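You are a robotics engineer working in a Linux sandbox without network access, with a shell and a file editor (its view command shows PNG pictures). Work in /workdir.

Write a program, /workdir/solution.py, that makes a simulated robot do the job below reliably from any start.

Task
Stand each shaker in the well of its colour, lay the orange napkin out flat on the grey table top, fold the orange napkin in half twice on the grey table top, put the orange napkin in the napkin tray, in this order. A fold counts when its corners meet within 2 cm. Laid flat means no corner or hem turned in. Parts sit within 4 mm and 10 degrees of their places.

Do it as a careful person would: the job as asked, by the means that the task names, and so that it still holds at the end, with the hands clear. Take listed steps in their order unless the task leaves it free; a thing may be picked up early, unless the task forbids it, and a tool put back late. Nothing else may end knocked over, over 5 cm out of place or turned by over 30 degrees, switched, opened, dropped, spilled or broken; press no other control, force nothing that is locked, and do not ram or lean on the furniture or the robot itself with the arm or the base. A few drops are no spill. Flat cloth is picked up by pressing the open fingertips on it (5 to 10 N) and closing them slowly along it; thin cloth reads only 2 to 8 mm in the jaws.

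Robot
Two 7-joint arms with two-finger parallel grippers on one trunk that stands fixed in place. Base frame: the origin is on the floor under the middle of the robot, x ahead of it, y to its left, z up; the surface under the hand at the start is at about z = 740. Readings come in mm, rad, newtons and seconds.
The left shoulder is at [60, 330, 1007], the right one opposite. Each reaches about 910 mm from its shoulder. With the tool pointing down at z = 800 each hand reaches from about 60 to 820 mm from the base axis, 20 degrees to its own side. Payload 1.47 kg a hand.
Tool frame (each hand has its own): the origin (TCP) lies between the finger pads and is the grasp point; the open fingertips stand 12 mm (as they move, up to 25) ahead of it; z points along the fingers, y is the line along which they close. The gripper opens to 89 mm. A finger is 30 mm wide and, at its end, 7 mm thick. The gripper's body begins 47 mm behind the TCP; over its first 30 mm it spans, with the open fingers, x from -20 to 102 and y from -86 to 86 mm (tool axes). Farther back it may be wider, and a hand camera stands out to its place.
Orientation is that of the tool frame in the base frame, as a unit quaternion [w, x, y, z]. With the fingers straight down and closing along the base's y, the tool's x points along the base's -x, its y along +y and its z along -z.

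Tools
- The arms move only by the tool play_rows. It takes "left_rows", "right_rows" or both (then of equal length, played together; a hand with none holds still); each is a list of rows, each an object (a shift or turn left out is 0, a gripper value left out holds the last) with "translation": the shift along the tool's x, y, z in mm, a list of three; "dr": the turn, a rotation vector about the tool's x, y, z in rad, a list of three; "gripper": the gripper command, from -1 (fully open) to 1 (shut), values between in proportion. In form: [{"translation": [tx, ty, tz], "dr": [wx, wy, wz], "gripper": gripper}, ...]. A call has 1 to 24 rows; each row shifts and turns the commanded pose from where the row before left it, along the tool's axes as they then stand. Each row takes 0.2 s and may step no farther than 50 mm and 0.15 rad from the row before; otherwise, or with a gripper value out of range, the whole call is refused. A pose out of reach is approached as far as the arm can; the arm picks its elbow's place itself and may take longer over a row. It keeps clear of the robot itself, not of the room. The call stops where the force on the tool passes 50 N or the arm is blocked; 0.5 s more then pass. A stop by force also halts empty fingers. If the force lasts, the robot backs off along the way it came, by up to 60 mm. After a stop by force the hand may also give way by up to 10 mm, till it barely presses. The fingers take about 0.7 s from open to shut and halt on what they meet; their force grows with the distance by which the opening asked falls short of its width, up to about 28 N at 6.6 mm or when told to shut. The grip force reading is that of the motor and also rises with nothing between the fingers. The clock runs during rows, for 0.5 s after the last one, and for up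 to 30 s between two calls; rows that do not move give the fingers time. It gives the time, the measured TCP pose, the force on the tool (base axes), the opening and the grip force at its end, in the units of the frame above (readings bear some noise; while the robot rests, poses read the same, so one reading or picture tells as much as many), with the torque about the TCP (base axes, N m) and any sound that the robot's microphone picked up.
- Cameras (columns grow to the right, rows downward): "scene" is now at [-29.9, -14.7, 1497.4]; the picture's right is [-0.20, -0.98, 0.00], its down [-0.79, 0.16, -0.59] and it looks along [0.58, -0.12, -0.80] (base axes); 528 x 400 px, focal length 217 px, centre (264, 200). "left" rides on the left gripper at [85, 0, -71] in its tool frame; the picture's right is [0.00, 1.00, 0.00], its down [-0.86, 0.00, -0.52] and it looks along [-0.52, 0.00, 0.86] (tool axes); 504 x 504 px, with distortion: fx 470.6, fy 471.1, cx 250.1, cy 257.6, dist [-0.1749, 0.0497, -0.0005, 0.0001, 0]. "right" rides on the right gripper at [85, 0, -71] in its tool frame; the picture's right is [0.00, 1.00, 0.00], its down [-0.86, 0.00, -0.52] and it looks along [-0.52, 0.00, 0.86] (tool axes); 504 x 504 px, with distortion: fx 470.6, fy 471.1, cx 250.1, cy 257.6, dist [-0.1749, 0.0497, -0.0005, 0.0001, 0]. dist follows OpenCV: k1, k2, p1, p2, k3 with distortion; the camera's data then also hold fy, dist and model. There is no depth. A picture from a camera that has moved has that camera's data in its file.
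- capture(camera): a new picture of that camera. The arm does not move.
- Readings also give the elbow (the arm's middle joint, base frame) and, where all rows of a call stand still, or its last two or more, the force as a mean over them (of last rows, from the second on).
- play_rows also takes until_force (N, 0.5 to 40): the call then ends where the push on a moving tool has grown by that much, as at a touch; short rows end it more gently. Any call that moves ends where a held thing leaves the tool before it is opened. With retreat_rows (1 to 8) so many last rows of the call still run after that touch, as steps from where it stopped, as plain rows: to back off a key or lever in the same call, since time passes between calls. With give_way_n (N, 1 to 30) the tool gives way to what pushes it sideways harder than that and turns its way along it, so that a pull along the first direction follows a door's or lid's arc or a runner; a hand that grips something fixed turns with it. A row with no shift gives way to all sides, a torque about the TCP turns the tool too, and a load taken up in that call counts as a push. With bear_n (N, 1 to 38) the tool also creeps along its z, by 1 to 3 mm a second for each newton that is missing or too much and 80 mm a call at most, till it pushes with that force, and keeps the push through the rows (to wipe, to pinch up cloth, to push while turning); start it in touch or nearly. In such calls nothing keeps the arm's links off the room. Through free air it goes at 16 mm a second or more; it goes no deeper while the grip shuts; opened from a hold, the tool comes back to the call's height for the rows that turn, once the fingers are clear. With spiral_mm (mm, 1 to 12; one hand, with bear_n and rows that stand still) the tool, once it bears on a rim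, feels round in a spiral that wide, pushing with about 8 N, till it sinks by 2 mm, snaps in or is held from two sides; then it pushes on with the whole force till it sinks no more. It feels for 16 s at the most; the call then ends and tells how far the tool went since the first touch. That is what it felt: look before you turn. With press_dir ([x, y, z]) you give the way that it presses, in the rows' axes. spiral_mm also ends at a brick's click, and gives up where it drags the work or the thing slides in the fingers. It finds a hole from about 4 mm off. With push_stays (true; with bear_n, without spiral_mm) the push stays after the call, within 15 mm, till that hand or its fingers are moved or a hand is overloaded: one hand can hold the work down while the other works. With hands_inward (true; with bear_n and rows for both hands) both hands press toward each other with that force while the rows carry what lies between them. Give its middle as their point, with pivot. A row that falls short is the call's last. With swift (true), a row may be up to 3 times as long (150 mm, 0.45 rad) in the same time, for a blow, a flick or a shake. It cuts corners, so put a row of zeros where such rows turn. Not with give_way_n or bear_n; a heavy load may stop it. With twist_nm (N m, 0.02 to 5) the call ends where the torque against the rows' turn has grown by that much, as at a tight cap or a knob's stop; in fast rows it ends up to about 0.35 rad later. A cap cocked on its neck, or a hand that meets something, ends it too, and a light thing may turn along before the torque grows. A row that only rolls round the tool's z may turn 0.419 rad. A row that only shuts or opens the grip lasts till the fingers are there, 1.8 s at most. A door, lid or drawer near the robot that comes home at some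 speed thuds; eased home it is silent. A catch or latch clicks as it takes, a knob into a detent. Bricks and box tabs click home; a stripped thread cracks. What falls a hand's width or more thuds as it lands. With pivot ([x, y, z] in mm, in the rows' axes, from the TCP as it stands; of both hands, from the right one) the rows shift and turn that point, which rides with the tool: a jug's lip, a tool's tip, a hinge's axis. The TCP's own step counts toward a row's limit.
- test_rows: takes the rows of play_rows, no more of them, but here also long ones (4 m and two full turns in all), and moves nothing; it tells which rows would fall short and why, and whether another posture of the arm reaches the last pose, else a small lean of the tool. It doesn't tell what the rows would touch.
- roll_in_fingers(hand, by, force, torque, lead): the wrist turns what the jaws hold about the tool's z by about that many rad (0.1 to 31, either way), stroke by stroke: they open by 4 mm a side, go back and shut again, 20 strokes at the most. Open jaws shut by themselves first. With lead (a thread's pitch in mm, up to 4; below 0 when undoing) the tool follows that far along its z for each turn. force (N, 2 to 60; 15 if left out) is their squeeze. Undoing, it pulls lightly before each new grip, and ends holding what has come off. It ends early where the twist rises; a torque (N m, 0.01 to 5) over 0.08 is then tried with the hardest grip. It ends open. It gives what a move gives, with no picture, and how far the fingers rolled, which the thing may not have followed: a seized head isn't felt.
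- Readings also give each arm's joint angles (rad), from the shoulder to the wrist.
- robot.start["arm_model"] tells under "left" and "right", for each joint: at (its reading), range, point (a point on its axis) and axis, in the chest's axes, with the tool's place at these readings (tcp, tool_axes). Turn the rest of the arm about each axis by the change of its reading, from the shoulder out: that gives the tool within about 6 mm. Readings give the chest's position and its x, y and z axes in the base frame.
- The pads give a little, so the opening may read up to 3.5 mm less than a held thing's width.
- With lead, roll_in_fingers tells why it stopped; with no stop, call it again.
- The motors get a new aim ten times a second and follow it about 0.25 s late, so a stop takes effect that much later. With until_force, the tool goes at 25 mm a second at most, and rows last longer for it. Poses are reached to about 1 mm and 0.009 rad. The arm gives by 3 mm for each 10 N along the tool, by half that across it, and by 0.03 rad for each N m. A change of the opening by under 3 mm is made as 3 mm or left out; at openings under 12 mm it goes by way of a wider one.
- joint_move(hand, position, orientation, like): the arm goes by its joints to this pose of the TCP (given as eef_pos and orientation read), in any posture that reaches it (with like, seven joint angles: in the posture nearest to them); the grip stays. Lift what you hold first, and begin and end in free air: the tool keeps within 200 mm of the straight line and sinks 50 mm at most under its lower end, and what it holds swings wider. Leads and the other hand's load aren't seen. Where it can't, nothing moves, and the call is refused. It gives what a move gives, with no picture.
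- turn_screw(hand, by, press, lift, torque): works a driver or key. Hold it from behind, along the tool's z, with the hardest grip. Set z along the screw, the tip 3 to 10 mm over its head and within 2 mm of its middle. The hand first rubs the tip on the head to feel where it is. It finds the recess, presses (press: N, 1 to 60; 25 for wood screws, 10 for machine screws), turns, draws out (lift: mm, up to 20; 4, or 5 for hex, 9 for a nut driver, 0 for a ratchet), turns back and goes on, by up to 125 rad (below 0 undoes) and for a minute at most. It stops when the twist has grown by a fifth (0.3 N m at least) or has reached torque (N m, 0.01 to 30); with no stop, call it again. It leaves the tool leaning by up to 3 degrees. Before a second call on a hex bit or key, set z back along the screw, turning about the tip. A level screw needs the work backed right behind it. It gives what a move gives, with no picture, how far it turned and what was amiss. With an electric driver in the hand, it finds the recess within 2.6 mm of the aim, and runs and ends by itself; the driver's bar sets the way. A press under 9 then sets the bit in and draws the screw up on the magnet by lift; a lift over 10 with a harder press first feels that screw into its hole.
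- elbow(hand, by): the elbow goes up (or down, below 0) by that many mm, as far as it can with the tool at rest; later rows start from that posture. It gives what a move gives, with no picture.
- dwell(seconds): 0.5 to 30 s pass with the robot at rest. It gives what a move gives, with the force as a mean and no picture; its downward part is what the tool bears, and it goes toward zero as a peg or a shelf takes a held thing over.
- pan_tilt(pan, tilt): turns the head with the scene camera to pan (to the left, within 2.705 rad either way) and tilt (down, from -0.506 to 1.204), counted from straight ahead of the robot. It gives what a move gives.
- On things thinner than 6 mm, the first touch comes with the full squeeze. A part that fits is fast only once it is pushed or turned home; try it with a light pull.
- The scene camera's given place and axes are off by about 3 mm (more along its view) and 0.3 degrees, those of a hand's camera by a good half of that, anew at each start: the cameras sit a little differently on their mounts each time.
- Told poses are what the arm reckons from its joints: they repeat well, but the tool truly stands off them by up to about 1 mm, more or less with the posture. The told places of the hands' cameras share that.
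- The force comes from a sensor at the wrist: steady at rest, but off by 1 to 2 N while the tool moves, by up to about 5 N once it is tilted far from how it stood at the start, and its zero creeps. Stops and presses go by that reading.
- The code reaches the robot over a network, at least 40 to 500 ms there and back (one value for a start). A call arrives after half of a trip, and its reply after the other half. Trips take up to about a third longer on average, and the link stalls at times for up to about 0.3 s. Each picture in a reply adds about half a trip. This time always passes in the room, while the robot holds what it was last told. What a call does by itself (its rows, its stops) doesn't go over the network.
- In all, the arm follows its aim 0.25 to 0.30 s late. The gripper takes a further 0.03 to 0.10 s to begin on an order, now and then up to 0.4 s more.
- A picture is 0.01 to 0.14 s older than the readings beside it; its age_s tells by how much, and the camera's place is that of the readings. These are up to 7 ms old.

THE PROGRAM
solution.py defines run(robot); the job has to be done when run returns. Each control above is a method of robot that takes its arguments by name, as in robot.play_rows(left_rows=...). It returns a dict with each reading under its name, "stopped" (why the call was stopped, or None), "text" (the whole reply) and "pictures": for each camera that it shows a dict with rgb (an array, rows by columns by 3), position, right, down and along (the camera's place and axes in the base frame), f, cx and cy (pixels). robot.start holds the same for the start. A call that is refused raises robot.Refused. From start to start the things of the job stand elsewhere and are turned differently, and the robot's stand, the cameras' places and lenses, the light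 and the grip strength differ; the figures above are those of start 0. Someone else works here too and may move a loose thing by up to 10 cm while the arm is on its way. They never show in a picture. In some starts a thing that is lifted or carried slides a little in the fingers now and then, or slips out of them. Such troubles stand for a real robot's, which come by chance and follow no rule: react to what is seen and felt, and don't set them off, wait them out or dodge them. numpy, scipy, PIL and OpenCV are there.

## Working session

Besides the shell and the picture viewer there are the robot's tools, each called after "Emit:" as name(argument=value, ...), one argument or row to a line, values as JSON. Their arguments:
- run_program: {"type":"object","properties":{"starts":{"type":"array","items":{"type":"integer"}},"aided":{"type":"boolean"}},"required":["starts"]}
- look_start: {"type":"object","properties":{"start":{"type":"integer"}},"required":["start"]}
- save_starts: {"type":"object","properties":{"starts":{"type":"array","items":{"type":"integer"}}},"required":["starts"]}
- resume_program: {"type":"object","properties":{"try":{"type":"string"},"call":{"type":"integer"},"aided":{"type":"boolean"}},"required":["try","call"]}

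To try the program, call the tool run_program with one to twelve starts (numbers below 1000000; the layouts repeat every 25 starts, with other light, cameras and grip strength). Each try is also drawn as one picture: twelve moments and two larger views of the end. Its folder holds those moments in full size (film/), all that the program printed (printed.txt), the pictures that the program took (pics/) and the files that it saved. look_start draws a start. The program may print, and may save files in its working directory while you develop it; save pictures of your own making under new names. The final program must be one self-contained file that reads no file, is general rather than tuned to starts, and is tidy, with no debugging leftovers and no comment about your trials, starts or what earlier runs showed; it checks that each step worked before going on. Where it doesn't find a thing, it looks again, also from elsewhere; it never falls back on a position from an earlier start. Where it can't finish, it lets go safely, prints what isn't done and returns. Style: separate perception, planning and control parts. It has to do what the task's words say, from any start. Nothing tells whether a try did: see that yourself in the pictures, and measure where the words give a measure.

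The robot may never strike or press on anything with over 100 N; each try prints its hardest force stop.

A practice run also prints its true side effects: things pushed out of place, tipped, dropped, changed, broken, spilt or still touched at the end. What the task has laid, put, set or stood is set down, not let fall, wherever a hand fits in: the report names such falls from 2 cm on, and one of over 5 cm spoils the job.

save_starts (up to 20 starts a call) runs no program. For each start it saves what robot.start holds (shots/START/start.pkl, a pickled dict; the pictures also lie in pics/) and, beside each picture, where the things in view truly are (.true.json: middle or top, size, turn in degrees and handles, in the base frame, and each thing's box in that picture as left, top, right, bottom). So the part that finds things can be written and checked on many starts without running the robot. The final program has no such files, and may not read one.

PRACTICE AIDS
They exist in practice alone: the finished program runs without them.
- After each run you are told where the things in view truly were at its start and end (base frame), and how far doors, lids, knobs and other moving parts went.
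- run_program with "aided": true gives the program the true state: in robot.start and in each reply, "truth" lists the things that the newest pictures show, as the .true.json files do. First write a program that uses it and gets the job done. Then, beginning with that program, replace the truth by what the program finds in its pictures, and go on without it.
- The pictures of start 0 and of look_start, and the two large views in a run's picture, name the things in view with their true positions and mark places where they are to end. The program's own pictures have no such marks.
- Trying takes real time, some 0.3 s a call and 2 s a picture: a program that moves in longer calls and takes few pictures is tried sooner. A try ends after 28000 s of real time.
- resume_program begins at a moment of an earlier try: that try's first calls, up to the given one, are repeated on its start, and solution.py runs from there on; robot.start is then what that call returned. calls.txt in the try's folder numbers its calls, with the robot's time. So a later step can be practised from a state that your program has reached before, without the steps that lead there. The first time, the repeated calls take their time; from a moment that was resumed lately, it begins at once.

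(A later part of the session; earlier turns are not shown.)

```bash
cd /workdir && cat src/e_clothplan.py
```

```text
# ---- napkin ------------------------------------------------------------------------------------------

TIP_PINCHES = {"all layers": (-6.0, 40.0), "deeper": (-6.0, 48.0), "top layer": (10.0, 56.0)}   # both fingers' way in from the tip
FLAT_GAPS = (6.0, 7.5, 9.5)         # by how much a corner may stay short, after so many strokes
FLAT_HEIGHT = 10.0                  # and how high it may stand
BEND_WAY = ((28, 28), (55, 50), (90, 52), (120, 30), (128, 4))   # of a tip that is bent back: depth and height
FOLD_INSET = 17.0                   # a pinch on the first fold's line lies this far from the hem
FOLD_GAP = 40.0
FOLD_HANG = 122.0                   # the length by which the halves hang under the fingertips
SWEEP_LEAD = 6.0                    # the outer finger of a sweep starts this far beyond the cloth
HEM_DEPTH = 46.0                    # and the inner one stands this far inside
CORNER_DEPTHS = (27.0, 31.0, 35.0, 40.0)    # in turn; the deeper a pinch on the closed corner, the more it draws the top layer
LAYER = 0.85                        # the cloth's thickness under a fingertip
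FLIP_RISE = ((-0.88, 0.42, 0.0), (-0.5, 0.8, 0.0), (0.05, 0.95, 0.0), (0.6, 0.62, -0.25))
FLIP_FALL = ((0.92, 0.35, 0.25), (1.11, 0.0, 0.5))   # place and height in radii about the fold's line, and the lean
TRAY_WAY = ((255, 20), (235, 42), (110, 45), (50, 32), (10, 16), (0, 12))   # distance before the end, fingertips' height


def is_spread(napkin):
    """Whether the napkin lies open, but for flaws at its corners."""
    return napkin.quad.lengths.min() > 0.9 * NAPKIN_SIDE and napkin.spread > 0.9 and napkin.corner_gaps().max() < 32.0


def wavy_corners(napkin, slack):
    """For each corner of the open napkin, whether a hem near it is dented or gathered by more than the slack."""
    gathered = napkin.quad.lengths < NAPKIN_SIDE - 1.5 * slack
    return (napkin.dents() > slack) | gathered | np.roll(gathered, 1)


def is_folded(napkin, folds):
    """Whether the napkin lies as the smooth rectangle that so many folds give."""
    wanted = NAPKIN_SIDE * np.array([0.5, 0.5, 1 / folds, 1 / folds])
    return (np.abs(np.sort(napkin.quad.lengths) - wanted).max() < 11.0 and napkin.corner_gaps().max() < 14.0
            and napkin.dents().max() < 12.0 and napkin.rumpling() < (600.0, 3500.0)[folds - 1])


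def is_in_tray(world, napkin):
    return world.tray.distance(napkin.outline).max() < -TRAY_WALL


def laying_way(length, drag):
    """The fingertips' way, as (distance before the end, height), that lays hanging cloth down with its hem trailing.

    The hem meets the table at a shallow angle and is dragged on, so that it cannot tuck under.
    """
    run = np.array([0.0, 0.33, 0.6, 0.79, 0.93, 1.0]) * length + np.array([0.0, 0.65, 0.85, 0.93, 1.0, 1.0]) * drag
    heights = np.array([1.0, 0.87, 0.65, 0.43, 0.2, 0.0]) * length
    return [(run[-1] + 38.0, length + 15.0), *zip(run[-1] - run, heights)]


@dataclass
class Stroke:
    """Pressed on the cloth, the fingers' middle slides from start to end while their opening changes."""
    start: np.ndarray
    end: np.ndarray
    yaw: float
    gaps: tuple
    lean: tuple = (0.0, 0.0)    # of the tool's back end, as a vector of the plan

    @property
    def frame(self):
        return leaned(tool_frame(self.yaw), self.lean, norm(self.lean))

    def reverse(self):
        return replace(self, start=self.end, end=self.start, gaps=self.gaps[::-1])


def edge_pinch(edge, outward, yaw, depths, layers, drawing=False):
    """A pinch between two depths inside an edge; the outer finger comes to the inner, or both move if it is drawing.

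    An outer finger that starts beyond the edge runs on the table and pushes all layers before it.
    """
    gap, middle = depths[1] - depths[0], edge - np.mean(depths) * outward
    lean = (layers * LAYER / gap if depths[0] < 0 else 0.0) * outward
    return Stroke(middle, middle if drawing else edge - depths[1] * outward, yaw, (gap, 0.0), lean)


def smoothing_stroke(corner, outward, yaw, gap):
    """The inner finger holds the cloth down behind a tip that is turned in, while the outer one strokes it out."""
    depth = float(np.clip(2.0 * gap + 22.0, 46.0, 84.0))
    inner, gaps = corner - depth * outward, (12.0, depth + 2.0)
    return Stroke(inner + gaps[0] / 2 * outward, inner + gaps[1] / 2 * outward, yaw, gaps, -0.02 * outward)


def unrolling_stroke(corner, outward, yaw, gap):
    """The shut fingers draw the cloth inward, over a tip that is tucked under it."""
    return Stroke(corner - (gap + 9.0) * outward, corner - (3.0 * gap + 25.0) * outward, yaw, (0.0, 0.0))


def reaching_pose(hand, xy, height, frame):
    """A fingertip pose, leaned toward the shoulder as far as the arm's reach asks for."""
    for lean in np.arange(0.0, 0.7, 0.04):
        pose = fingertip_pose(xy, height, leaned(frame, SHOULDERS[hand][:2] - xy, lean))
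        if reach_margin(hand, *pose) > 18.0:
            break
    return pose


def pinch_cost(world, hand, point, yaw):
    position, frame = fingertip_pose(point, world.floor(point), tool_frame(yaw))
    room = max(SURVEY_GRID.read(world.bare, point), -world.tray.distance(point))
    if abs(wrap(yaw - outward_yaw(hand, point))) > 2.6 or room < 6.0:
        return math.inf
    return pose_cost(world, hand, position, frame, 46.0, (), 100.0) + max(0.0, 24.0 - room) / 2.0


def best_pinch(world, point, direction):
    """The hand and the yaw for a pinch here that closes along this direction: (cost, hand, yaw)."""
    yaws = {hand: closing_yaw(direction, outward_yaw(hand, point)) for hand in HANDS}
    return min((pinch_cost(world, hand, point, yaw) - SIDES[hand] * point[1] / 200.0, hand, yaw)
               for hand, yaw in yaws.items())


def square_of(area):
    return Quad(np.array([area.point(*NAPKIN_SIDE / 2 * np.array(signs)) for signs in ((-1, 1), (-1, -1), (1, -1), (1, 1))]))


def corner_pinch(world, quad, k):
    """The cost, the hand and the yaw for work on a corner of the flat napkin."""
    return best_pinch(world, quad.corners[k] - 21.0 * quad.diagonal(k), quad.diagonal(k))


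def plan_work_area(world):
    """The bare place within easy reach of both hands on which the napkin is spread."""
    centres = Grid((330, -300), (600, 300), 8.0).xy.reshape(-1, 2)
    patch = Grid.around((0, 0), NAPKIN_SIDE / 2, NAPKIN_SIDE / 14).xy.reshape(-1, 2)
    options = []
    for yaw in np.radians(np.arange(-30, 31, 10)):
        points = centres[:, None] + patch @ np.array([heading(yaw), left_of(heading(yaw))])
        room = SURVEY_GRID.read(world.bare, points).min(-1)
        landing = points + 50.0 * heading(yaw)      # the hem first meets the table this far beyond
        elbow_room = np.min([world.stand.distance(landing), world.tray.distance(landing) + 10.0, world.tray.distance(points) - 10.0], (0, 2))
        costs = np.linalg.norm(centres - (410, 0), axis=1) / 12 + 20 * abs(yaw) - np.minimum(room, 36.0) - np.minimum(elbow_room, 45.0) / 3
        options += [(cost, Slab(centre, float(yaw), (NAPKIN_SIDE, NAPKIN_SIDE), TABLE_Z)) for cost, centre in zip(costs[room > -15.0], centres[room > -15.0])]
    if not options:
        raise Trouble("there is no room on the table to spread the napkin")
    options = sorted(options, key=lambda option: option[0])[:40]
    return min(options, key=lambda option: option[0] + sum(min(corner_pinch(world, square_of(option[1]), k)[0], 12.0) for k in range(4)))[1]


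@dataclass
class TouchUp:
    """Work on one corner of the open napkin, which is turned in by this gap."""
    kind: str               # "stroke" it outward, "bend" it back or "unroll" it from under the cloth
    corner: int
    gap: float


def plan_touch_ups(world, napkin, gaps, heights):
    """What is due at the corners that are turned in, curled up or wavy; None if one of them does not yield."""
    due = []
    for k, (gap, height, wavy) in enumerate(zip(gaps, heights, wavy_corners(napkin, 6.5))):
        done = [job.kind for job in world.touch_ups if job.corner == k]
        if height > FLAT_HEIGHT + 2.0 * done.count("bend") and gap < 16.0 and done.count("bend") < 2:
            due.append(TouchUp("bend", k, gap))
        elif gap > FLAT_GAPS[min(done.count("stroke"), 2)]:
            if "unroll" in done or done.count("stroke") > 3:
                return None
            if done[-2:] == ["stroke", "stroke"]:
                return [TouchUp("unroll", k, gap)]
            due.append(TouchUp("stroke", k, gap))
        elif wavy and not done:
            due.append(TouchUp("stroke", k, 30.0))
    return due


def plan_slide(world, napkin):
    """A hand and its stroke that draw the napkin toward the work area by its leading edge, or None."""
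    shift = world.work_area.centre - napkin.centre
    shift, offsets = shift * min(1.0, 110.0 / norm(shift)), napkin.outline - napkin.centre
    lead = offsets @ unit(shift) - 0.4 * np.abs(offsets @ left_of(unit(shift)))
    start = napkin.outline[lead.argmax()] - 18.0 * unit(offsets[lead.argmax()])
    cost, hand, yaw = best_pinch(world, start, shift)
    if cost + pinch_cost(world, hand, start + shift, yaw) == math.inf:
        return None
    return hand, Stroke(start, start + shift, yaw, (0.0, 0.0))


def corner_point(corner):
    return corner.tip - np.mean(TIP_PINCHES["all layers"]) * corner.outward


@dataclass
class Spread:
    """How the hands hang the napkin from two corners; the first hand in corners grips first."""
    corners: dict
    yaws: dict              # of each hand as it pinches
    laid_yaws: dict         # and as it lays the cloth down
    lead: float             # +1: the held hem ends as the far one; -1: as the near one


def laid_outward(area, hand, lead):
    """The direction in which a hand's corner points once the napkin lies in the work area."""
    return unit(area.point(lead, SIDES[hand]) - area.centre)


def aside_pose(point, frame, other):
    """The pose in which a hand that has pinched here leaves room for a pinch at the other point."""
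    away, span = unit(point - other), norm(point - other)
    lean = np.interp(span, (150.0, 260.0), (0.55, 0.0))
    return fingertip_pose(point + np.clip(118.0 - span, 0.0, 40.0) * away, 10.0, leaned(frame, away, lean))


def hands_apart(points, yaws):
    """The room between the first hand, shut and moved aside, and the second, open and upright."""
    first, second = points
    poses = ((aside_pose(points[first], tool_frame(yaws[first]), points[second]), 0.0),
             (fingertip_pose(points[second], 0.0, tool_frame(yaws[second])), 44.0))
    clouds = [position + gripper_points(gap) @ frame.T for (position, frame), gap in poses]
    return float(KDTree(clouds[0]).query(clouds[1])[0].min())


def spread_options(world, corners, lead):
    """The ways in which these hands can take these corners, each with its cost."""
    area = world.work_area
    points = {hand: corner_point(corner) for hand, corner in corners.items()}
    points = dict(sorted(points.items(), key=lambda item: -norm(item[1] - SHOULDERS[item[0]][:2])))
    turn = wrap(area.yaw + math.pi / 2 - azimuth(points["left"] - points["right"]))
    if abs(turn) > 1.95:
        return
    twists = {hand: wrap(azimuth(laid_outward(area, hand, lead)) - azimuth(corners[hand].outward) - turn) for hand in HANDS}
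    for flips in product((0.0, math.pi), repeat=2):
        laid = {hand: closing_yaw(laid_outward(area, hand, lead), flip) for hand, flip in zip(HANDS, flips)}
        yaws = {hand: laid[hand] - turn - twists[hand] for hand in HANDS}
        cost = 1.0 * turn ** 2 + 0.6 * lead + 0.5 * sum(twist ** 2 for twist in twists.values())
        for hand in HANDS:
            swings = (wrap(laid[hand] - outward_yaw(hand, area.centre)), wrap(yaws[hand] - outward_yaw(hand, points[hand])))
            cost += 0.15 * pinch_cost(world, hand, points[hand], yaws[hand]) + 0.15 * wrap(laid[hand]) ** 2
            if abs(swings[0]) > 2.6 or abs(swings[0] - turn - twists[hand] - swings[1]) > math.pi:
                cost = math.inf
        if cost < math.inf:
            room = hands_apart(points, yaws)
            if room > 12.0:
                yield cost + 20.0 / room, Spread({hand: corners[hand] for hand in points}, yaws, laid, lead)


def plan_spread(world, napkin):
    """The best two neighbouring corners to hang the napkin from, or None."""
    corners = [corner for corner in napkin.corners if corner.quality > 0.3]
    best_cost, best = 12.0, None
    for first, second in permutations(corners, 2):
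        along = [(corner.along - first.along) % len(napkin.outline) / NAPKIN_SIDE for corner in corners]
        hem = (second.along - first.along) % len(napkin.outline) / NAPKIN_SIDE
        if not 110.0 < norm(second.tip - first.tip) < NAPKIN_SIDE + 12 or hem > 1.25:
            continue
        doubt = 10.0 * max(0.0, hem - 1.05) + sum(3.0 * c.quality ** 4 for c, at in zip(corners, along) if 0 < at < hem)
        doubt += sum(3.0 * (1 - c.quality) + max(0.0, 45.0 - c.bared) / 12.0 for c in (first, second))
        doubt += world.chance.uniform(0.0, min(world.hangs, 2))
        if napkin.spread > 0.7:
            doubt += napkin.waviness(first, second) / 3.0 + max(0.0, 0.98 - hem) * 20.0
        for lead, taken in ((-1.0, {"left": first, "right": second}), (1.0, {"left": second, "right": first})):
            for cost, spread in spread_options(world, taken, lead):
                if cost + doubt < best_cost:
                    best_cost, best = cost + doubt, spread
    return best


@dataclass
class Fold:
    """The hands pinch the line of a fold, lift it and lay it down ahead of the two trailing halves."""
    pinches: dict
    lead: np.ndarray        # the side of the line on which the lower half lies, before it is lifted
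    end: np.ndarray         # where the line's middle is laid down
    turn: float             # by which it turns on the way
    lean: float             # of the tools along their way, at its end


def plan_first_fold(world, quad):
    """Both hands take the ends of the line across the flat napkin, and lay it down away from the robot; or None."""
    area = world.work_area
    quad = quad.facing(-heading(area.yaw))
    a, b, c, d = quad.corners
    ends = {"left": (a + d) / 2, "right": (b + c) / 2}
    across = unit(ends["left"] - ends["right"])
    points = {hand: end - SIDES[hand] * FOLD_INSET * across for hand, end in ends.items()}
    pinches = {hand: Stroke(point, point, azimuth(SIDES[hand] * across), (FOLD_GAP, 0.0)) for hand, point in points.items()}
    if any(pinch_cost(world, hand, pinch.start, pinch.yaw) == math.inf for hand, pinch in pinches.items()):
        return None
    lead = -left_of(across)
    return Fold(pinches, lead, area.point(55.0), wrap(area.yaw - azimuth(lead)), 0.6)


@dataclass
class Flip:
    """One hand takes one end of the folded strip and turns it over onto the other."""
    hand: str
    pinch: Stroke
    strip: Quad             # its side 0 is the end that is taken

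    @property
    def ahead(self):
        return unit(self.strip.sides[1] - self.strip.sides[3])

    @property
    def radius(self):
        return (self.strip.centre - self.pinch.end) @ self.ahead + 4.0

    def pose(self, place, height, lean):
        return reaching_pose(self.hand, self.strip.centre + place * self.radius * self.ahead, max(height * self.radius, 14.0),
                             leaned(tool_frame(self.pinch.yaw), self.ahead, lean))

    def correction(self, shift):
        """How to move the landing for a seen shift of the other end; sideways, the slanted view is off by a few mm."""
        sideways = shift @ left_of(self.ahead)
        return at_height(shift - np.clip(sideways, -6.0, 6.0) * left_of(self.ahead), 0.0)

    def leaving(self):
        """Poses and openings by which the lower finger stays while the upper lets the hem spring open, and strokes it down."""
        landing, frame = self.pose(*FLIP_FALL[-1])
        upward = frame[:, 1] * np.sign(frame[2, 1])
        way = [(3.0 * k, k, 11.0 * k) for k in range(1, 6)] + [(66.0, 10.0, 55.0), (76.0, 46.0, 55.0)]
        return [(landing + at_height(on * self.ahead, rise) + gap / 2 * upward + (tip_length(0.0) - tip_length(gap)) * frame[:, 2], frame, gap)
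                for on, rise, gap in way]


def plan_second_fold(world, quad):
    """The flip that leaves the new crease toward the tray, else the other; or None."""
    along = unit(quad.sides[np.argmax(quad.lengths)])
    for outward in sorted((along, -along), key=lambda way: way @ (quad.centre - world.tray.centre)):
        strip = quad.facing(outward)
        outward, edge = unit(strip.sides[3] - strip.sides[1]), strip.corners[:2].mean(0)
        for hand in sorted(HANDS, key=lambda hand: -SIDES[hand] * strip.centre[1]):
            pinch = edge_pinch(edge, outward, closing_yaw(outward, outward_yaw(hand, strip.centre)), (-SWEEP_LEAD, HEM_DEPTH), 2)
            if all(pinch_cost(world, hand, point, pinch.yaw) < math.inf for point in (pinch.start, 2 * strip.centre - pinch.start)):
                return Flip(hand, pinch, strip)
    return None


def plan_tray_move(world, napkin):
    """The hand, its pinch on the closed corner, and its ways from there before the tray and over the rim; or None.

    All layers hang together at that corner alone, so it leads, along the tray's diagonal.
    """
    tray, quad = world.tray, napkin.quad
    outward = max(map(quad.diagonal, range(4)), key=lambda way: way @ world.closed)
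    reach = ((napkin.outline - quad.centre) @ outward).max()
    ahead = heading(azimuth(outward) + wrap(tray.yaw + math.pi / 4 - azimuth(outward), math.pi / 2))
    middles, left = [quad.centre], (tray.centre - quad.centre) @ ahead
    if tray.distance(quad.centre) > 0:
        def room(run):
            way = np.vstack([np.linspace(end, tray.centre - run * ahead, 8) for end in (quad.centre, tray.centre - TRAY_WAY[0][0] * ahead)])
            return min(SURVEY_GRID.read(world.bare, way).min(), 100.0) + run / 100
        left = max(np.arange(TRAY_WAY[0][0], max(left, TRAY_WAY[0][0]) + 1, 10.0), key=room)
        middles.append(tray.centre - left * ahead)
    for hand in sorted(HANDS, key=lambda hand: -SIDES[hand] * (quad.centre + tray.centre)[1]):
        yaw = closing_yaw(outward, outward_yaw(hand, tray.centre))
        depth = CORNER_DEPTHS[min(world.misses, len(CORNER_DEPTHS) - 1)]
        pinch = edge_pinch(quad.centre + reach * outward, outward, yaw, (-SWEEP_LEAD, depth), 4)
        if pinch_cost(world, hand, pinch.start, pinch.yaw) < math.inf:
            frame, lead = tool_frame(closing_yaw(ahead, pinch.yaw)), (norm(pinch.end - quad.centre) + 6.0) * ahead
            before_tray = [fingertip_pose(pinch.end, 16.0, tool_frame(pinch.yaw))]
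            before_tray += [reaching_pose(hand, middle + lead, 16.0, frame) for middle in middles[1:]]
            over_rim = [reaching_pose(hand, tray.centre - before * ahead + lead, height, frame)
                        for before, height in TRAY_WAY if before < max(left, 1.0)]
            return hand, pinch, (before_tray, over_rim)
    return None


def plan_draw(world, napkin):
    """A hand, a tip of the napkin by which it can draw it out, and the yaw of its pinch; or None."""
    tips = list(napkin.corners)
    for along in range(0, len(napkin.outline), 30):
        tangent = unit(napkin.outline[(along + 15) % len(napkin.outline)] - napkin.outline[along - 15])
        tips.append(Corner(napkin.outline[along], -left_of(tangent), -1.0, along, 0.0))
    options = []
    for tip in tips:
        cost, hand, yaw = best_pinch(world, corner_point(tip), tip.outward)
        cost = 0.2 * cost - 2.0 * tip.quality - min(tip.bared, 45.0) / 45.0 - norm(tip.tip - napkin.centre) / 150.0
        cost += 2.0 * tip.outward @ world.closed if world.folds else 0.0
        options.append((cost + world.chance.uniform(0.0, 1.0), hand, tip, yaw))
    cost, *draw = min(options, key=lambda option: option[0])
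    return draw if cost < math.inf else None
```

```bash
cd /workdir && cat src/c_napkin.py && cat src/d_plan.py
```

```text
# ---- napkin ------------------------------------------------------------------------------------------

@dataclass
class Corner:
    """A sharp tip of the napkin's outline, so many mm along that outline."""
    tip: np.ndarray
    outward: np.ndarray
    quality: float
    along: int
    bared: float        # how far both hems run straight from the tip


def orange_mask(colours):
    """Where a top view shows the napkin's colour; wood in its shadow is a few degrees of hue away, glare shifts it."""
    hue, saturation, value = hsv(colours)
    vivid = (hue > 6) & (saturation > 0.42) & (value > 0.06)
    body = ndimage.binary_erosion(vivid & (hue < 25), iterations=6)
    return vivid & (hue < np.where(value > 0.92, 32.0, np.median(hue[body]) + 3.6 if body.any() else 25.0))


def fit_line(points):
    """A point and the direction of the straight line through these points, strays being left out."""
    weight = np.ones(len(points))
    for scale in (8.0, 4.0, 2.0, 2.0):
        middle = np.average(points, axis=0, weights=weight)
        way = np.linalg.svd((points - middle) * np.sqrt(weight)[:, None], full_matrices=False)[2][0]
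        weight = 1 / (1 + ((points - middle) @ left_of(way) / scale) ** 2)
    return middle, way


def crossing_of(first, second):
    (a, u), (b, v) = first, second
    return a + u * np.linalg.lstsq(np.column_stack([u, -v]), b - a, rcond=None)[0][0]


class Napkin:
    """The napkin as one picture shows it from above."""

    def __init__(self, picture, grid, z):
        self.grid, self.z, self.eye = grid, z, picture.place
        self.colours, seen = picture.top_view(grid, z)
        mask = ndimage.binary_closing(orange_mask(self.colours) & seen, iterations=1)
        labels, count = ndimage.label(ndimage.binary_opening(mask, iterations=int(5 / grid.step)))
        sizes = np.bincount(labels.ravel())[1:] * grid.step ** 2
        if count == 0 or sizes.max() < 600:
            raise Trouble("the napkin is not in view")
        body = labels == 1 + sizes.argmax()
        self.mask = ndimage.binary_fill_holes(ndimage.binary_dilation(body, iterations=int(12 / grid.step), mask=mask))
        self.spread = self.mask.sum() * (grid.step / NAPKIN_SIDE) ** 2      # the share of it that shows
        self.centre = grid.xy[self.mask].mean(0)
        self.in_view = ndimage.minimum_filter(seen, int(12 / grid.step), mode="constant")
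        self.cut_off = bool((self.mask & ~self.in_view).any())
        self.outline = self._outline()
        self.corners = self._corners()
        self.quad = self._quad()

    def _outline(self):
        """The outline, anticlockwise, with a point every mm."""
        contours, _ = cv2.findContours(self.mask.astype(np.uint8), cv2.RETR_EXTERNAL, cv2.CHAIN_APPROX_NONE)
        points = self.grid.place(max(contours, key=len)[:, 0, ::-1])
        points = ndimage.gaussian_filter1d(points, 1.0, axis=0, mode="wrap")
        if cv2.contourArea(points.astype(np.float32), oriented=True) < 0:
            points = points[::-1]
        lengths = np.concatenate([[0], np.cumsum(np.linalg.norm(np.diff(points, axis=0), axis=1))])
        return np.column_stack([np.interp(np.arange(0, lengths[-1]), lengths, points[:, k]) for k in range(2)])

    def _corners(self):
        """Tips where two straight stretches of the outline meet; a fold is rounded and gets a low quality."""
        points = self.outline
        before, after = np.roll(points, 12, 0) - points, np.roll(points, -12, 0) - points
        opening = (np.arctan2(before[:, 1], before[:, 0]) - np.arctan2(after[:, 1], after[:, 0])) % (2 * math.pi)
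        sharpest = (opening == ndimage.minimum_filter1d(opening, 21, mode="wrap")) & (opening < math.radians(132))
        corners = []
        for index in np.flatnonzero(sharpest):
            legs = [points[(index + sign * np.arange(4, 19)) % len(points)] for sign in (-1, 1)]
            lines = [(middle, way * np.sign(way @ (middle - points[index]))) for middle, way in map(fit_line, legs)]
            angle = math.acos(np.clip(lines[0][1] @ lines[1][1], -1, 1))
            tip = crossing_of(*lines)
            if math.radians(40) < angle < math.radians(135) and self.grid.read(self.in_view, tip, order=0):
                bluntness = max(norm(tip - points[index]) * math.tan(angle / 2) - 1.5, 0)
                bend = max(np.abs((leg - middle) @ left_of(way)).max() for leg, (middle, way) in zip(legs, lines))
                quality = math.exp(-((angle - math.pi / 2) / 0.45) ** 2 - (bluntness / 1.8) ** 2 - max(bend - 0.4, 0) ** 2)
                strays = [np.abs((points[(index + sign * np.arange(4, 60)) % len(points)] - middle) @ left_of(way))
                          for sign, (middle, way) in zip((-1, 1), lines)]
                bared = 4.0 + np.argmax(np.append(np.maximum(*strays) > 5.0, True))
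                corners.append(Corner(tip, -unit(lines[0][1] + lines[1][1]), quality, int(index), bared))
        return corners

    def _quad(self):
        """The four straight lines that follow the outline best, away from its corners; side 0 faces the robot."""
        box = cv2.boxPoints(cv2.minAreaRect(self.outline.astype(np.float32))).astype(float)
        box = Quad(box[np.argsort([azimuth(corner - box.mean(0)) for corner in box])])
        offsets = self.outline - box.corners[:, None]
        depths = np.array([offset @ left_of(unit(side)) for offset, side in zip(offsets, box.sides)])
        lines = []
        for k, side in enumerate(box.sides):
            share = offsets[k] @ side / (side @ side)
            points = self.outline[(depths.argmin(0) == k) & (np.abs(share - 0.5) < 0.42)]
            lines.append(fit_line(points) if len(points) > 20 else (box.corners[k], unit(side)))
        return Quad(np.array([crossing_of(lines[k - 1], lines[k]) for k in range(4)])).facing(heading(math.pi))

    def corner_gaps(self):
        """How far the cloth stays short of each corner of its quad."""
        return np.linalg.norm(self.outline - self.quad.corners[:, None], axis=-1).min(1)

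    def dents(self):
        """How far the hems stray from the quad in the quarter round each corner, the corner itself left out."""
        depths = np.min([(self.outline - corner) @ left_of(unit(side)) for corner, side in zip(self.quad.corners, self.quad.sides)], axis=0)
        distances = np.linalg.norm(self.outline - self.quad.corners[:, None], axis=-1)
        return np.array([np.abs(depths[(distances.argmin(0) == k) & (distances[k] > 30.0)]).max(initial=0.0) for k in range(4)])

    def waviness(self, first, second):
        """How far the outline between two corners strays from the straight line."""
        hem = np.roll(self.outline, -first.along, 0)[:(second.along - first.along) % len(self.outline)]
        return float(np.abs((hem - first.tip) @ left_of(unit(second.tip - first.tip))).max())

    def rumpling(self):
        """The area, in square mm, over which shading shows ridges or edges inside the outline."""
        grey = np.log(self.colours[..., 0] + 0.02)
        weight = ndimage.binary_erosion(self.mask, iterations=2).astype(np.float32)
        fine, coarse = (cv2.GaussianBlur(grey * weight, (0, 0), sigma / self.grid.step)
                        / (cv2.GaussianBlur(weight, (0, 0), sigma / self.grid.step) + 1e-6) for sigma in (1.0, 5.0))
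        inside = ndimage.binary_erosion(self.mask, iterations=int(7 / self.grid.step))
        return float((inside & (np.abs(fine - coarse) > 0.05)).sum() * self.grid.step ** 2)

    def is_unmoved(self, picture):
        """Whether a later picture, which may show only a part of it, agrees with this one."""
        colours, seen = picture.top_view(self.grid, self.z)
        seen &= np.linalg.norm(self.grid.xy - picture.place[:2], axis=-1) < 220.0
        orange = ndimage.binary_closing(orange_mask(colours), iterations=2)
        differs = ndimage.binary_opening((orange != self.mask) & seen & self.in_view, iterations=int(5 / self.grid.step))
        return differs.sum() * self.grid.step ** 2 < 500.0


def corner_flaws(views, quad):
    """How far each corner of a quad is turned in and how high it stands, by its shift between two slanted views."""
    diagonals = np.array([quad.diagonal(k) for k in range(4)])
    gaps, slants = [], []
    for view in views:
        corners = view.quad.facing(-left_of(quad.sides[0])).corners
        gaps.append((corners * diagonals).sum(1) - (view.outline @ diagonals.T).max(0))
        slants.append(((corners - view.eye[:2]) * diagonals).sum(1) / (view.eye[2] - TABLE_Z))
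    heights = np.maximum((gaps[1] - gaps[0]) / (slants[0] - slants[1]), 0.0)
    return np.mean(gaps + heights * slants, axis=0), heights


def hem_crossing(picture, quad, k, z):
    """Where the two hems at a corner of a quad would meet, as a close picture shows them."""
    close = Napkin(picture, Grid.around(quad.corners[k], 130, 1.0), z)
    offsets = close.outline[close.grid.read(close.in_view, close.outline, order=0) > 0] - quad.corners[k]
    lines = []
    for way in (unit(quad.sides[k]), -unit(quad.sides[k - 1])):
        along, across = offsets @ way, offsets @ left_of(way)
        hem = (along > 40.0) & (along < 115.0) & (np.abs(across) < 28.0)
        if hem.sum() < 20:
            raise Trouble("the napkin has been moved")
        lines.append((quad.corners[k] + np.median(across[hem]) * left_of(way), way))
    return crossing_of(*lines)


def corner_shift(picture, quad, numbers, z):
    """How far these corners of a quad have moved, as a close picture shows them; zero if it shows none."""
    close = Napkin(picture, Grid.around(quad.corners[numbers].mean(0), 120, 0.8), z)
    shifts = [corner.tip - quad.corners[k] for corner in close.corners for k in numbers
              if norm(corner.tip - quad.corners[k]) < 35 and corner.outward @ quad.diagonal(k) > 0.85]
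    return np.mean(shifts, axis=0) if shifts else np.zeros(2)


def find_napkin(pictures):
    """The middle of the largest orange patch on the table, or None."""
    colours, seen = mosaic(pictures, SURVEY_GRID, TABLE_Z + 10)
    labels, count = ndimage.label(ndimage.binary_opening(orange_mask(colours) & seen, iterations=6))
    if count == 0:
        return None
    return SURVEY_GRID.xy[labels == 1 + np.bincount(labels.ravel())[1:].argmax()].mean(0)


def without_camera_error(quads, yaws):
    """A quad from two views at different yaws: the error of the camera's mount turns with the yaw and drops out."""
    first, second = quads[0], quads[1].facing(-left_of(quads[0].sides[0]))
    seen = [quad.centre @ [1, 1j] for quad in (first, second)]
    turns = np.exp(1j * np.array(yaws))
    centre = (seen[0] * turns[1] - seen[1] * turns[0]) / (turns[1] - turns[0])
    return Quad((first.corners - first.centre + second.corners - second.centre) / 2 + [centre.real, centre.imag])


def bare_table(pictures, table, slabs):
    """For each cell of the survey grid, how far it lies inside the table top that is bare but for the napkin."""
    grid = SURVEY_GRID
    colours, seen = mosaic(pictures, grid, TABLE_Z)
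    colours = cv2.GaussianBlur(colours, (0, 0), 1.0)
    _, saturation, value = hsv(colours)
    grey = (saturation < 0.2) & (value > 0.35 * np.median(value[seen]))
    cloth = ndimage.binary_fill_holes(ndimage.binary_opening(orange_mask(colours), iterations=3))
    taken = ndimage.binary_opening(seen & ~grey & ~ndimage.binary_dilation(cloth, iterations=8))
    taken |= ndimage.binary_opening(~seen, iterations=12) | (table.margin(grid.xy) < 0)
    for slab in slabs:
        taken |= slab.distance(grid.xy) < 2.0
    return (ndimage.distance_transform_edt(~taken) - ndimage.distance_transform_edt(taken)) * grid.step


# ======================================================================================================
# Planning
# ======================================================================================================

SHOULDERS = {"left": np.array([60.0, 330.0, 1007.0]), "right": np.array([60.0, -330.0, 1007.0])}
SIDES = {"left": 1.0, "right": -1.0}
ARM_LENGTH, WRIST_OFFSET, WRIST_TO_TCP = 648.8, 76.0, 247.0
GRASP_DEPTH = 7.0                       # the TCP lies this far under a shaker's cap
PICK_GAP, RELEASE_GAP = 60.0, 44.0
LOOK_RISE = 70.0                        # a shaker is looked at from this far above the grasp
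LOOK_BACK = 52.0                        # a well is looked at from this far before it
CARRY_LEVELS = (TRAY_RIM + 9.0, WELL_FLOOR + SHAKER_HEIGHT + 11.0)   # heights of a carried shaker's foot
TILTS = np.radians([20, 30, 38, 45, 52])
LYING_TILT = -0.44                      # of the tool as it takes a lying shaker; it then turns by a right angle
WIDE_GAP = 82.0


@dataclass
class World:
    """What is known of the things on the table."""
    table: Table = None
    stand: Slab = None
    tray: Slab = None
    bare: np.ndarray = None                             # see bare_table
    standing: dict = field(default_factory=dict)        # colour -> centre of the cap
    lying: dict = field(default_factory=dict)           # colour -> Slab
    stand_shifts: list = field(default_factory=list)    # the (shift, turn) of the stand that are yet to be undone
    napkin: np.ndarray = None                           # its middle
    work_area: Slab = None                              # where it is spread; points away from the robot
    folds: int = 0                                      # made since it last lay flat
    touch_ups: list = field(default_factory=list)       # made since it was last laid down
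    hangs: int = 0                                      # since it was last drawn out or folded
    misses: int = 0                                     # of the pinch that is due
    chance: np.random.Generator = field(default_factory=lambda: np.random.default_rng(0))
    closed: np.ndarray = None                           # the direction in which its first crease, later its closed corner, faces

    def is_home(self, colour):
        cap = self.standing.get(colour)
        return cap is not None and norm(cap[:2] - well_of(self.stand, colour)) < 6.0

    def floor(self, xy):
        """The height over the table of the surface at this place."""
        return TRAY_FLOOR - TABLE_Z if self.tray.distance(xy) < 0 else 0.0

    def clearance(self, points, skip=()):
        """The least distance from these points to the wall and to anything that stands on the table."""
        xy, z = points[..., :2], points[..., 2]
        columns = [(np.abs(self.tray.distance(xy) + TRAY_WALL / 2) - TRAY_WALL / 2, TRAY_RIM)]
        columns += [(slab.distance(xy), slab.top) for name, slab in {"stand": self.stand, **self.lying}.items()
                    if name not in skip]
        columns += [(np.linalg.norm(xy - cap[:2], axis=-1) - SHAKER_RADIUS, cap[2])
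                    for name, cap in self.standing.items() if name not in skip]
        gaps = [np.hypot(np.maximum(side, 0), np.maximum(z - top, 0)) + np.minimum(np.maximum(side, z - top), 0)
                for side, top in columns]
        return float(np.min(gaps + [self.table.to_wall(xy)]))


@lru_cache(maxsize=None)
def gripper_points(gap):
    """Points on the gripper's surface in the tool frame."""
    clouds = []
    for low, high in gripper_boxes(gap):
        step = 6.0 if high[2] > -48 and high[1] - low[1] < 40 else 14.0
        cloud = np.stack(np.meshgrid(*[np.linspace(a, b, int((b - a) / step) + 2) for a, b in zip(low, high)]), -1)
        cloud = cloud.reshape(-1, 3)
        clouds.append(cloud[(np.isclose(cloud, low) | np.isclose(cloud, high)).any(1) & (cloud[:, 2] > -170)])
    return np.vstack(clouds)


def gripper_clearance(world, position, frame, gap, skip=()):
    return world.clearance(position + gripper_points(gap) @ frame.T, skip)


def reach_margin(hand, position, frame):
    """How much farther the arm could stretch at this pose."""
    to_shoulder = SHOULDERS[hand] - (position - WRIST_TO_TCP * frame[:, 2])
    along = to_shoulder @ frame[:, 2]
    return ARM_LENGTH - math.hypot(along, norm(to_shoulder - along * frame[:, 2]) - WRIST_OFFSET)


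def outward_yaw(hand, xy):
    return azimuth(np.asarray(xy)[:2] - SHOULDERS[hand][:2])


def pose_cost(world, hand, position, frame, gap, skip, rise):
    """How awkward a pose is that is approached from above; infinite if it is out of reach or too tight."""
    margin = min(reach_margin(hand, position + lift * UP, frame) for lift in (0.0, rise))
    if margin < 8.0:
        return math.inf
    room = gripper_clearance(world, position, frame, gap, skip)
    if room < 1.0:
        return math.inf
    swing = wrap(azimuth(frame[:, 0]) - outward_yaw(hand, position))
    return 0.5 * swing ** 2 + 3.0 * max(0.0, 1 - room / 10.0) ** 2 + 3.0 * max(0.0, 1 - margin / 40.0) ** 2


def shaker_rims(centre, axis):
    """Points on both rims of a shaker."""
    across = unit(np.cross(axis, (0.3, 0.5, 0.7)))
    return np.array([centre + end * SHAKER_HEIGHT * axis + SHAKER_RADIUS * turn_matrix(k * math.pi / 6 * axis) @ across
                     for end in (-0.5, 0.5) for k in range(12)])


def is_free(world, colour, poses, load, gap, room):
    """Whether the gripper and its load, points in the tool frame, keep this room on a way through these poses."""
    points = np.vstack([gripper_points(gap), load])
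    for (start, frame), (end, last) in zip(poses, poses[1:]):
        turn = turn_vector(frame.T @ last)
        for share in np.linspace(0, 1, int(norm(end - start) / 10 + norm(turn) * 8) + 2):
            if world.clearance(start + share * (end - start) + points @ (frame @ turn_matrix(share * turn)).T, (colour,)) < room:
                return False
    return True


def free_spots(world, near):
    """Bare places within easy reach of both hands, the nearest first."""
    spots = Grid((440, -180), (680, 180), 30.0).xy.reshape(-1, 2)
    spots = [spot for spot in spots[SURVEY_GRID.read(world.bare, spots) > 45.0]
             if norm(spot - world.napkin) > 170.0 and world.clearance(at_height(spot, TABLE_Z)) > 50.0]
    return sorted(spots, key=lambda spot: norm(spot - near))


# ---- standing shakers --------------------------------------------------------------------------------

def best_yaw(world, hand, cap, tilt, gap, skip):
    """The cheapest way to have the fingers round a shaker with its cap here: (cost, yaw)."""
    outward = outward_yaw(hand, cap)
    return min((pose_cost(world, hand, cap - GRASP_DEPTH * UP, tool_frame(yaw, tilt), gap, skip, LOOK_RISE), yaw)
               for yaw in outward + np.radians(np.arange(-70, 71, 10)))


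@dataclass
class Transfer:
    """How one hand takes a standing shaker and sets it down."""
    cost: float
    hand: str
    tilt: float
    pick_yaw: float
    place_yaw: float
    target: np.ndarray      # where its cap is to be


def plan_transfer(world, colour, target):
    """The best transfer of a standing shaker to where its cap shall be, or None."""
    best = None
    for hand, tilt in product(HANDS, TILTS):
        pick_cost, pick_yaw = best_yaw(world, hand, world.standing[colour], tilt, PICK_GAP, (colour,))
        place_cost, place_yaw = best_yaw(world, hand, target, tilt, RELEASE_GAP, (colour,))
        crossing = max(0.0, -SIDES[hand] * (world.standing[colour][1] + target[1]) / 2)
        cost = pick_cost + place_cost + 1.5 * tilt ** 2 + crossing / 100.0
        if cost < (best.cost if best else math.inf):
            best = Transfer(cost, hand, float(tilt), pick_yaw, place_yaw, target)
    return best


def plan_aside(world, colour):
    """A transfer of a standing shaker to a free spot of the table, or None."""
    spots = free_spots(world, world.standing[colour][:2])[:3]
    return next(filter(None, (plan_transfer(world, colour, at_height(spot, TABLE_Z + SHAKER_HEIGHT)) for spot in spots)), None)


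def seated_cap(stand, colour):
    return at_height(well_of(stand, colour), WELL_FLOOR + SHAKER_HEIGHT)


def well_in_reach(stand, colour, margin=16.0):
    cap = seated_cap(stand, colour)
    return any(reach_margin(hand, cap - GRASP_DEPTH * UP, tool_frame(outward_yaw(hand, cap), TILTS[-1])) > margin
               for hand in HANDS)


def plan_carry(world, colour, start, plan):
    """The lowest free way for a held shaker, as tool poses; the last but one is where its well is looked at."""
    before = plan.target[:2] - LOOK_BACK * heading(plan.place_yaw)
    side = left_of(unit(before - start[:2]))
    yaws = (plan.pick_yaw, (plan.pick_yaw + plan.place_yaw) / 2, plan.place_yaw, plan.place_yaw)
    ways = [[(at_height(xy, level + SHAKER_HEIGHT - GRASP_DEPTH), tool_frame(yaw, plan.tilt)) for xy, yaw in
             zip((start, (start[:2] + before) / 2 + bend * side, before, plan.target), yaws)]
            for level in CARRY_LEVELS for bend in (0, 40, -40, 80, -80)]
    load = shaker_rims((GRASP_DEPTH - SHAKER_HEIGHT / 2) * UP, UP) @ tool_frame(0.0, plan.tilt)
    return next((way for way in ways if is_free(world, colour, way, load, 2 * SHAKER_RADIUS, 8.0)), ways[5])


# ---- lying shakers -----------------------------------------------------------------------------------

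@dataclass
class Carry:
    """How one hand takes a lying shaker: the first pose is the grasp, the last that at which it is set down."""
    hand: str
    width: float            # of the shaker between the fingers
    poses: list


def cap_ends(shaker):
    """The two ways in which a lying shaker may point, each as a Slab that runs from foot to cap."""
    return [shaker.moved(FILLING_OFFSET * heading(shaker.yaw + flip), flip) for flip in (0.0, math.pi)]


def carry_options(world, colour, shaker, hand, grasp, width, tilts, end_height):
    """Free carries from this grasp to free spots; the tool goes from the first tilt to the second."""
    position, frame = grasp
    swing = wrap(azimuth(frame[:, 0]) - outward_yaw(hand, position))
    if abs(swing) > 2.75 or pose_cost(world, hand, position, frame, min(width + 24, WIDE_GAP), (colour,), LOOK_RISE) == math.inf:
        return
    centre = at_height(shaker.centre, shaker.top - SHAKER_RADIUS)
    offset = (centre - position) @ frame
    load = (shaker_rims(centre, at_height(heading(shaker.yaw), 0.0)) - position) @ frame
    for level, spot, aside in product((TABLE_Z + 62.0, TABLE_Z + 125.0), free_spots(world, shaker.centre), (0.0, 0.6, -0.6)):
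        yaw = outward_yaw(hand, spot) + aside
        stops = [(at_height(shaker.centre, level), frame),
                 (at_height((shaker.centre + spot) / 2, level), tool_frame(yaw + (swing - aside) / 2, tilts[0] / 2)),
                 (at_height(spot, level), tool_frame(yaw)),
                 (at_height(spot, TABLE_Z + 62.0), tool_frame(yaw, tilts[1])),
                 (at_height(spot, TABLE_Z + end_height), tool_frame(yaw, tilts[1]))]
        poses = [(place - axes @ offset, axes) for place, axes in stops]
        if is_free(world, colour, poses[::-1], load, width, 5.0):
            yield abs(swing), Carry(hand, width, [grasp] + poses)
            return


def plan_stand_up(world, colour, shaker):
    """Take a lying shaker from its cap's side and turn it upright; None if that cannot be done."""
    grasp = at_height(shaker.point(12.0), shaker.top - 4.0), tool_frame(shaker.yaw, LYING_TILT)
    options = [option for hand in HANDS for option in carry_options(
        world, colour, shaker, hand, grasp, 2 * SHAKER_RADIUS, (LYING_TILT, LYING_TILT + math.pi / 2), SHAKER_HEIGHT / 2)]
    return min(options, key=lambda option: option[0])[1] if options else None


def plan_relay(world, colour):
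    """Take a lying shaker across or by its ends, and lay it down in the open; None if that cannot be done."""
    shaker = world.lying[colour]
    for tilt, quarter, hand in product((0.0, 0.35, 0.7), range(4), HANDS):
        frame = tool_frame(shaker.yaw + quarter * math.pi / 2, tilt)
        width = SHAKER_HEIGHT if quarter % 2 else 2 * SHAKER_RADIUS
        grasp = at_height(shaker.centre, shaker.top - SHAKER_RADIUS) - (11.0 + 5.0 * tilt) * frame[:, 2], frame
        for swing, carry in carry_options(world, colour, shaker, hand, grasp, width, (tilt, tilt), SHAKER_RADIUS):
            if swing < 1.7:
                return carry
    return None


# ---- stand -------------------------------------------------------------------------------------------

def stand_and_load(world):
    return ("stand", *(colour for colour, cap in world.standing.items() if world.stand.distance(cap) < 0))


def stand_has_room(world, shift, turn):
    outline = np.vstack([world.stand.moved(share * shift, share * turn).outline() for share in (0.33, 0.66, 1.0)])
    fresh = outline[world.stand.distance(outline) > 20.0]
    return (world.clearance(at_height(outline, TABLE_Z), stand_and_load(world)) > 8.0
            and np.all(SURVEY_GRID.read(world.bare, fresh) > 0.0))


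def plan_stand_grip(world, shift, turn):
    """The hand and its two poses that slide the stand by its near end, or None."""
    stand = world.stand
    flip = math.pi * (heading(stand.yaw) @ stand.centre < 0)
    options = []
    for hand, tilt in product(HANDS, TILTS):
        height = TABLE_Z + 4.0 + tip_length(STAND_SIZE[1]) * math.cos(tilt) + 16.0 * math.sin(tilt)
        start, end = ((at_height(slab.centre - (STAND_SIZE[0] / 2 - 12.0) * heading(slab.yaw + flip), height),
                       tool_frame(slab.yaw + flip, tilt)) for slab in (stand, stand.moved(shift, turn)))
        cost = pose_cost(world, hand, *start, WIDE_GAP, ("stand",), LOOK_RISE)
        cost += pose_cost(world, hand, *end, WIDE_GAP, stand_and_load(world), LOOK_RISE)
        options.append((cost, hand, start, end))
    cost, *grip = min(options, key=lambda option: option[0])
    return grip if cost < math.inf else None


def plan_stand_shift(world):
    """The least (shift, turn) of the stand that brings its empty wells within reach, or None."""
    empty = [colour for colour in COLOURS if not world.is_home(colour)]
    shifts = product(Grid((-120, -100), (20, 100), 10.0).xy.reshape(-1, 2), np.radians(np.arange(-24, 25, 4)))
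    for shift, turn in sorted(shifts, key=lambda pair: norm(pair[0]) + 100 * abs(pair[1])):
        moved = world.stand.moved(shift, turn)
        if (all(well_in_reach(moved, colour, 26.0) for colour in empty) and stand_has_room(world, shift, turn)
                and plan_stand_grip(world, shift, turn)):
            return shift, float(turn)
    return None
```

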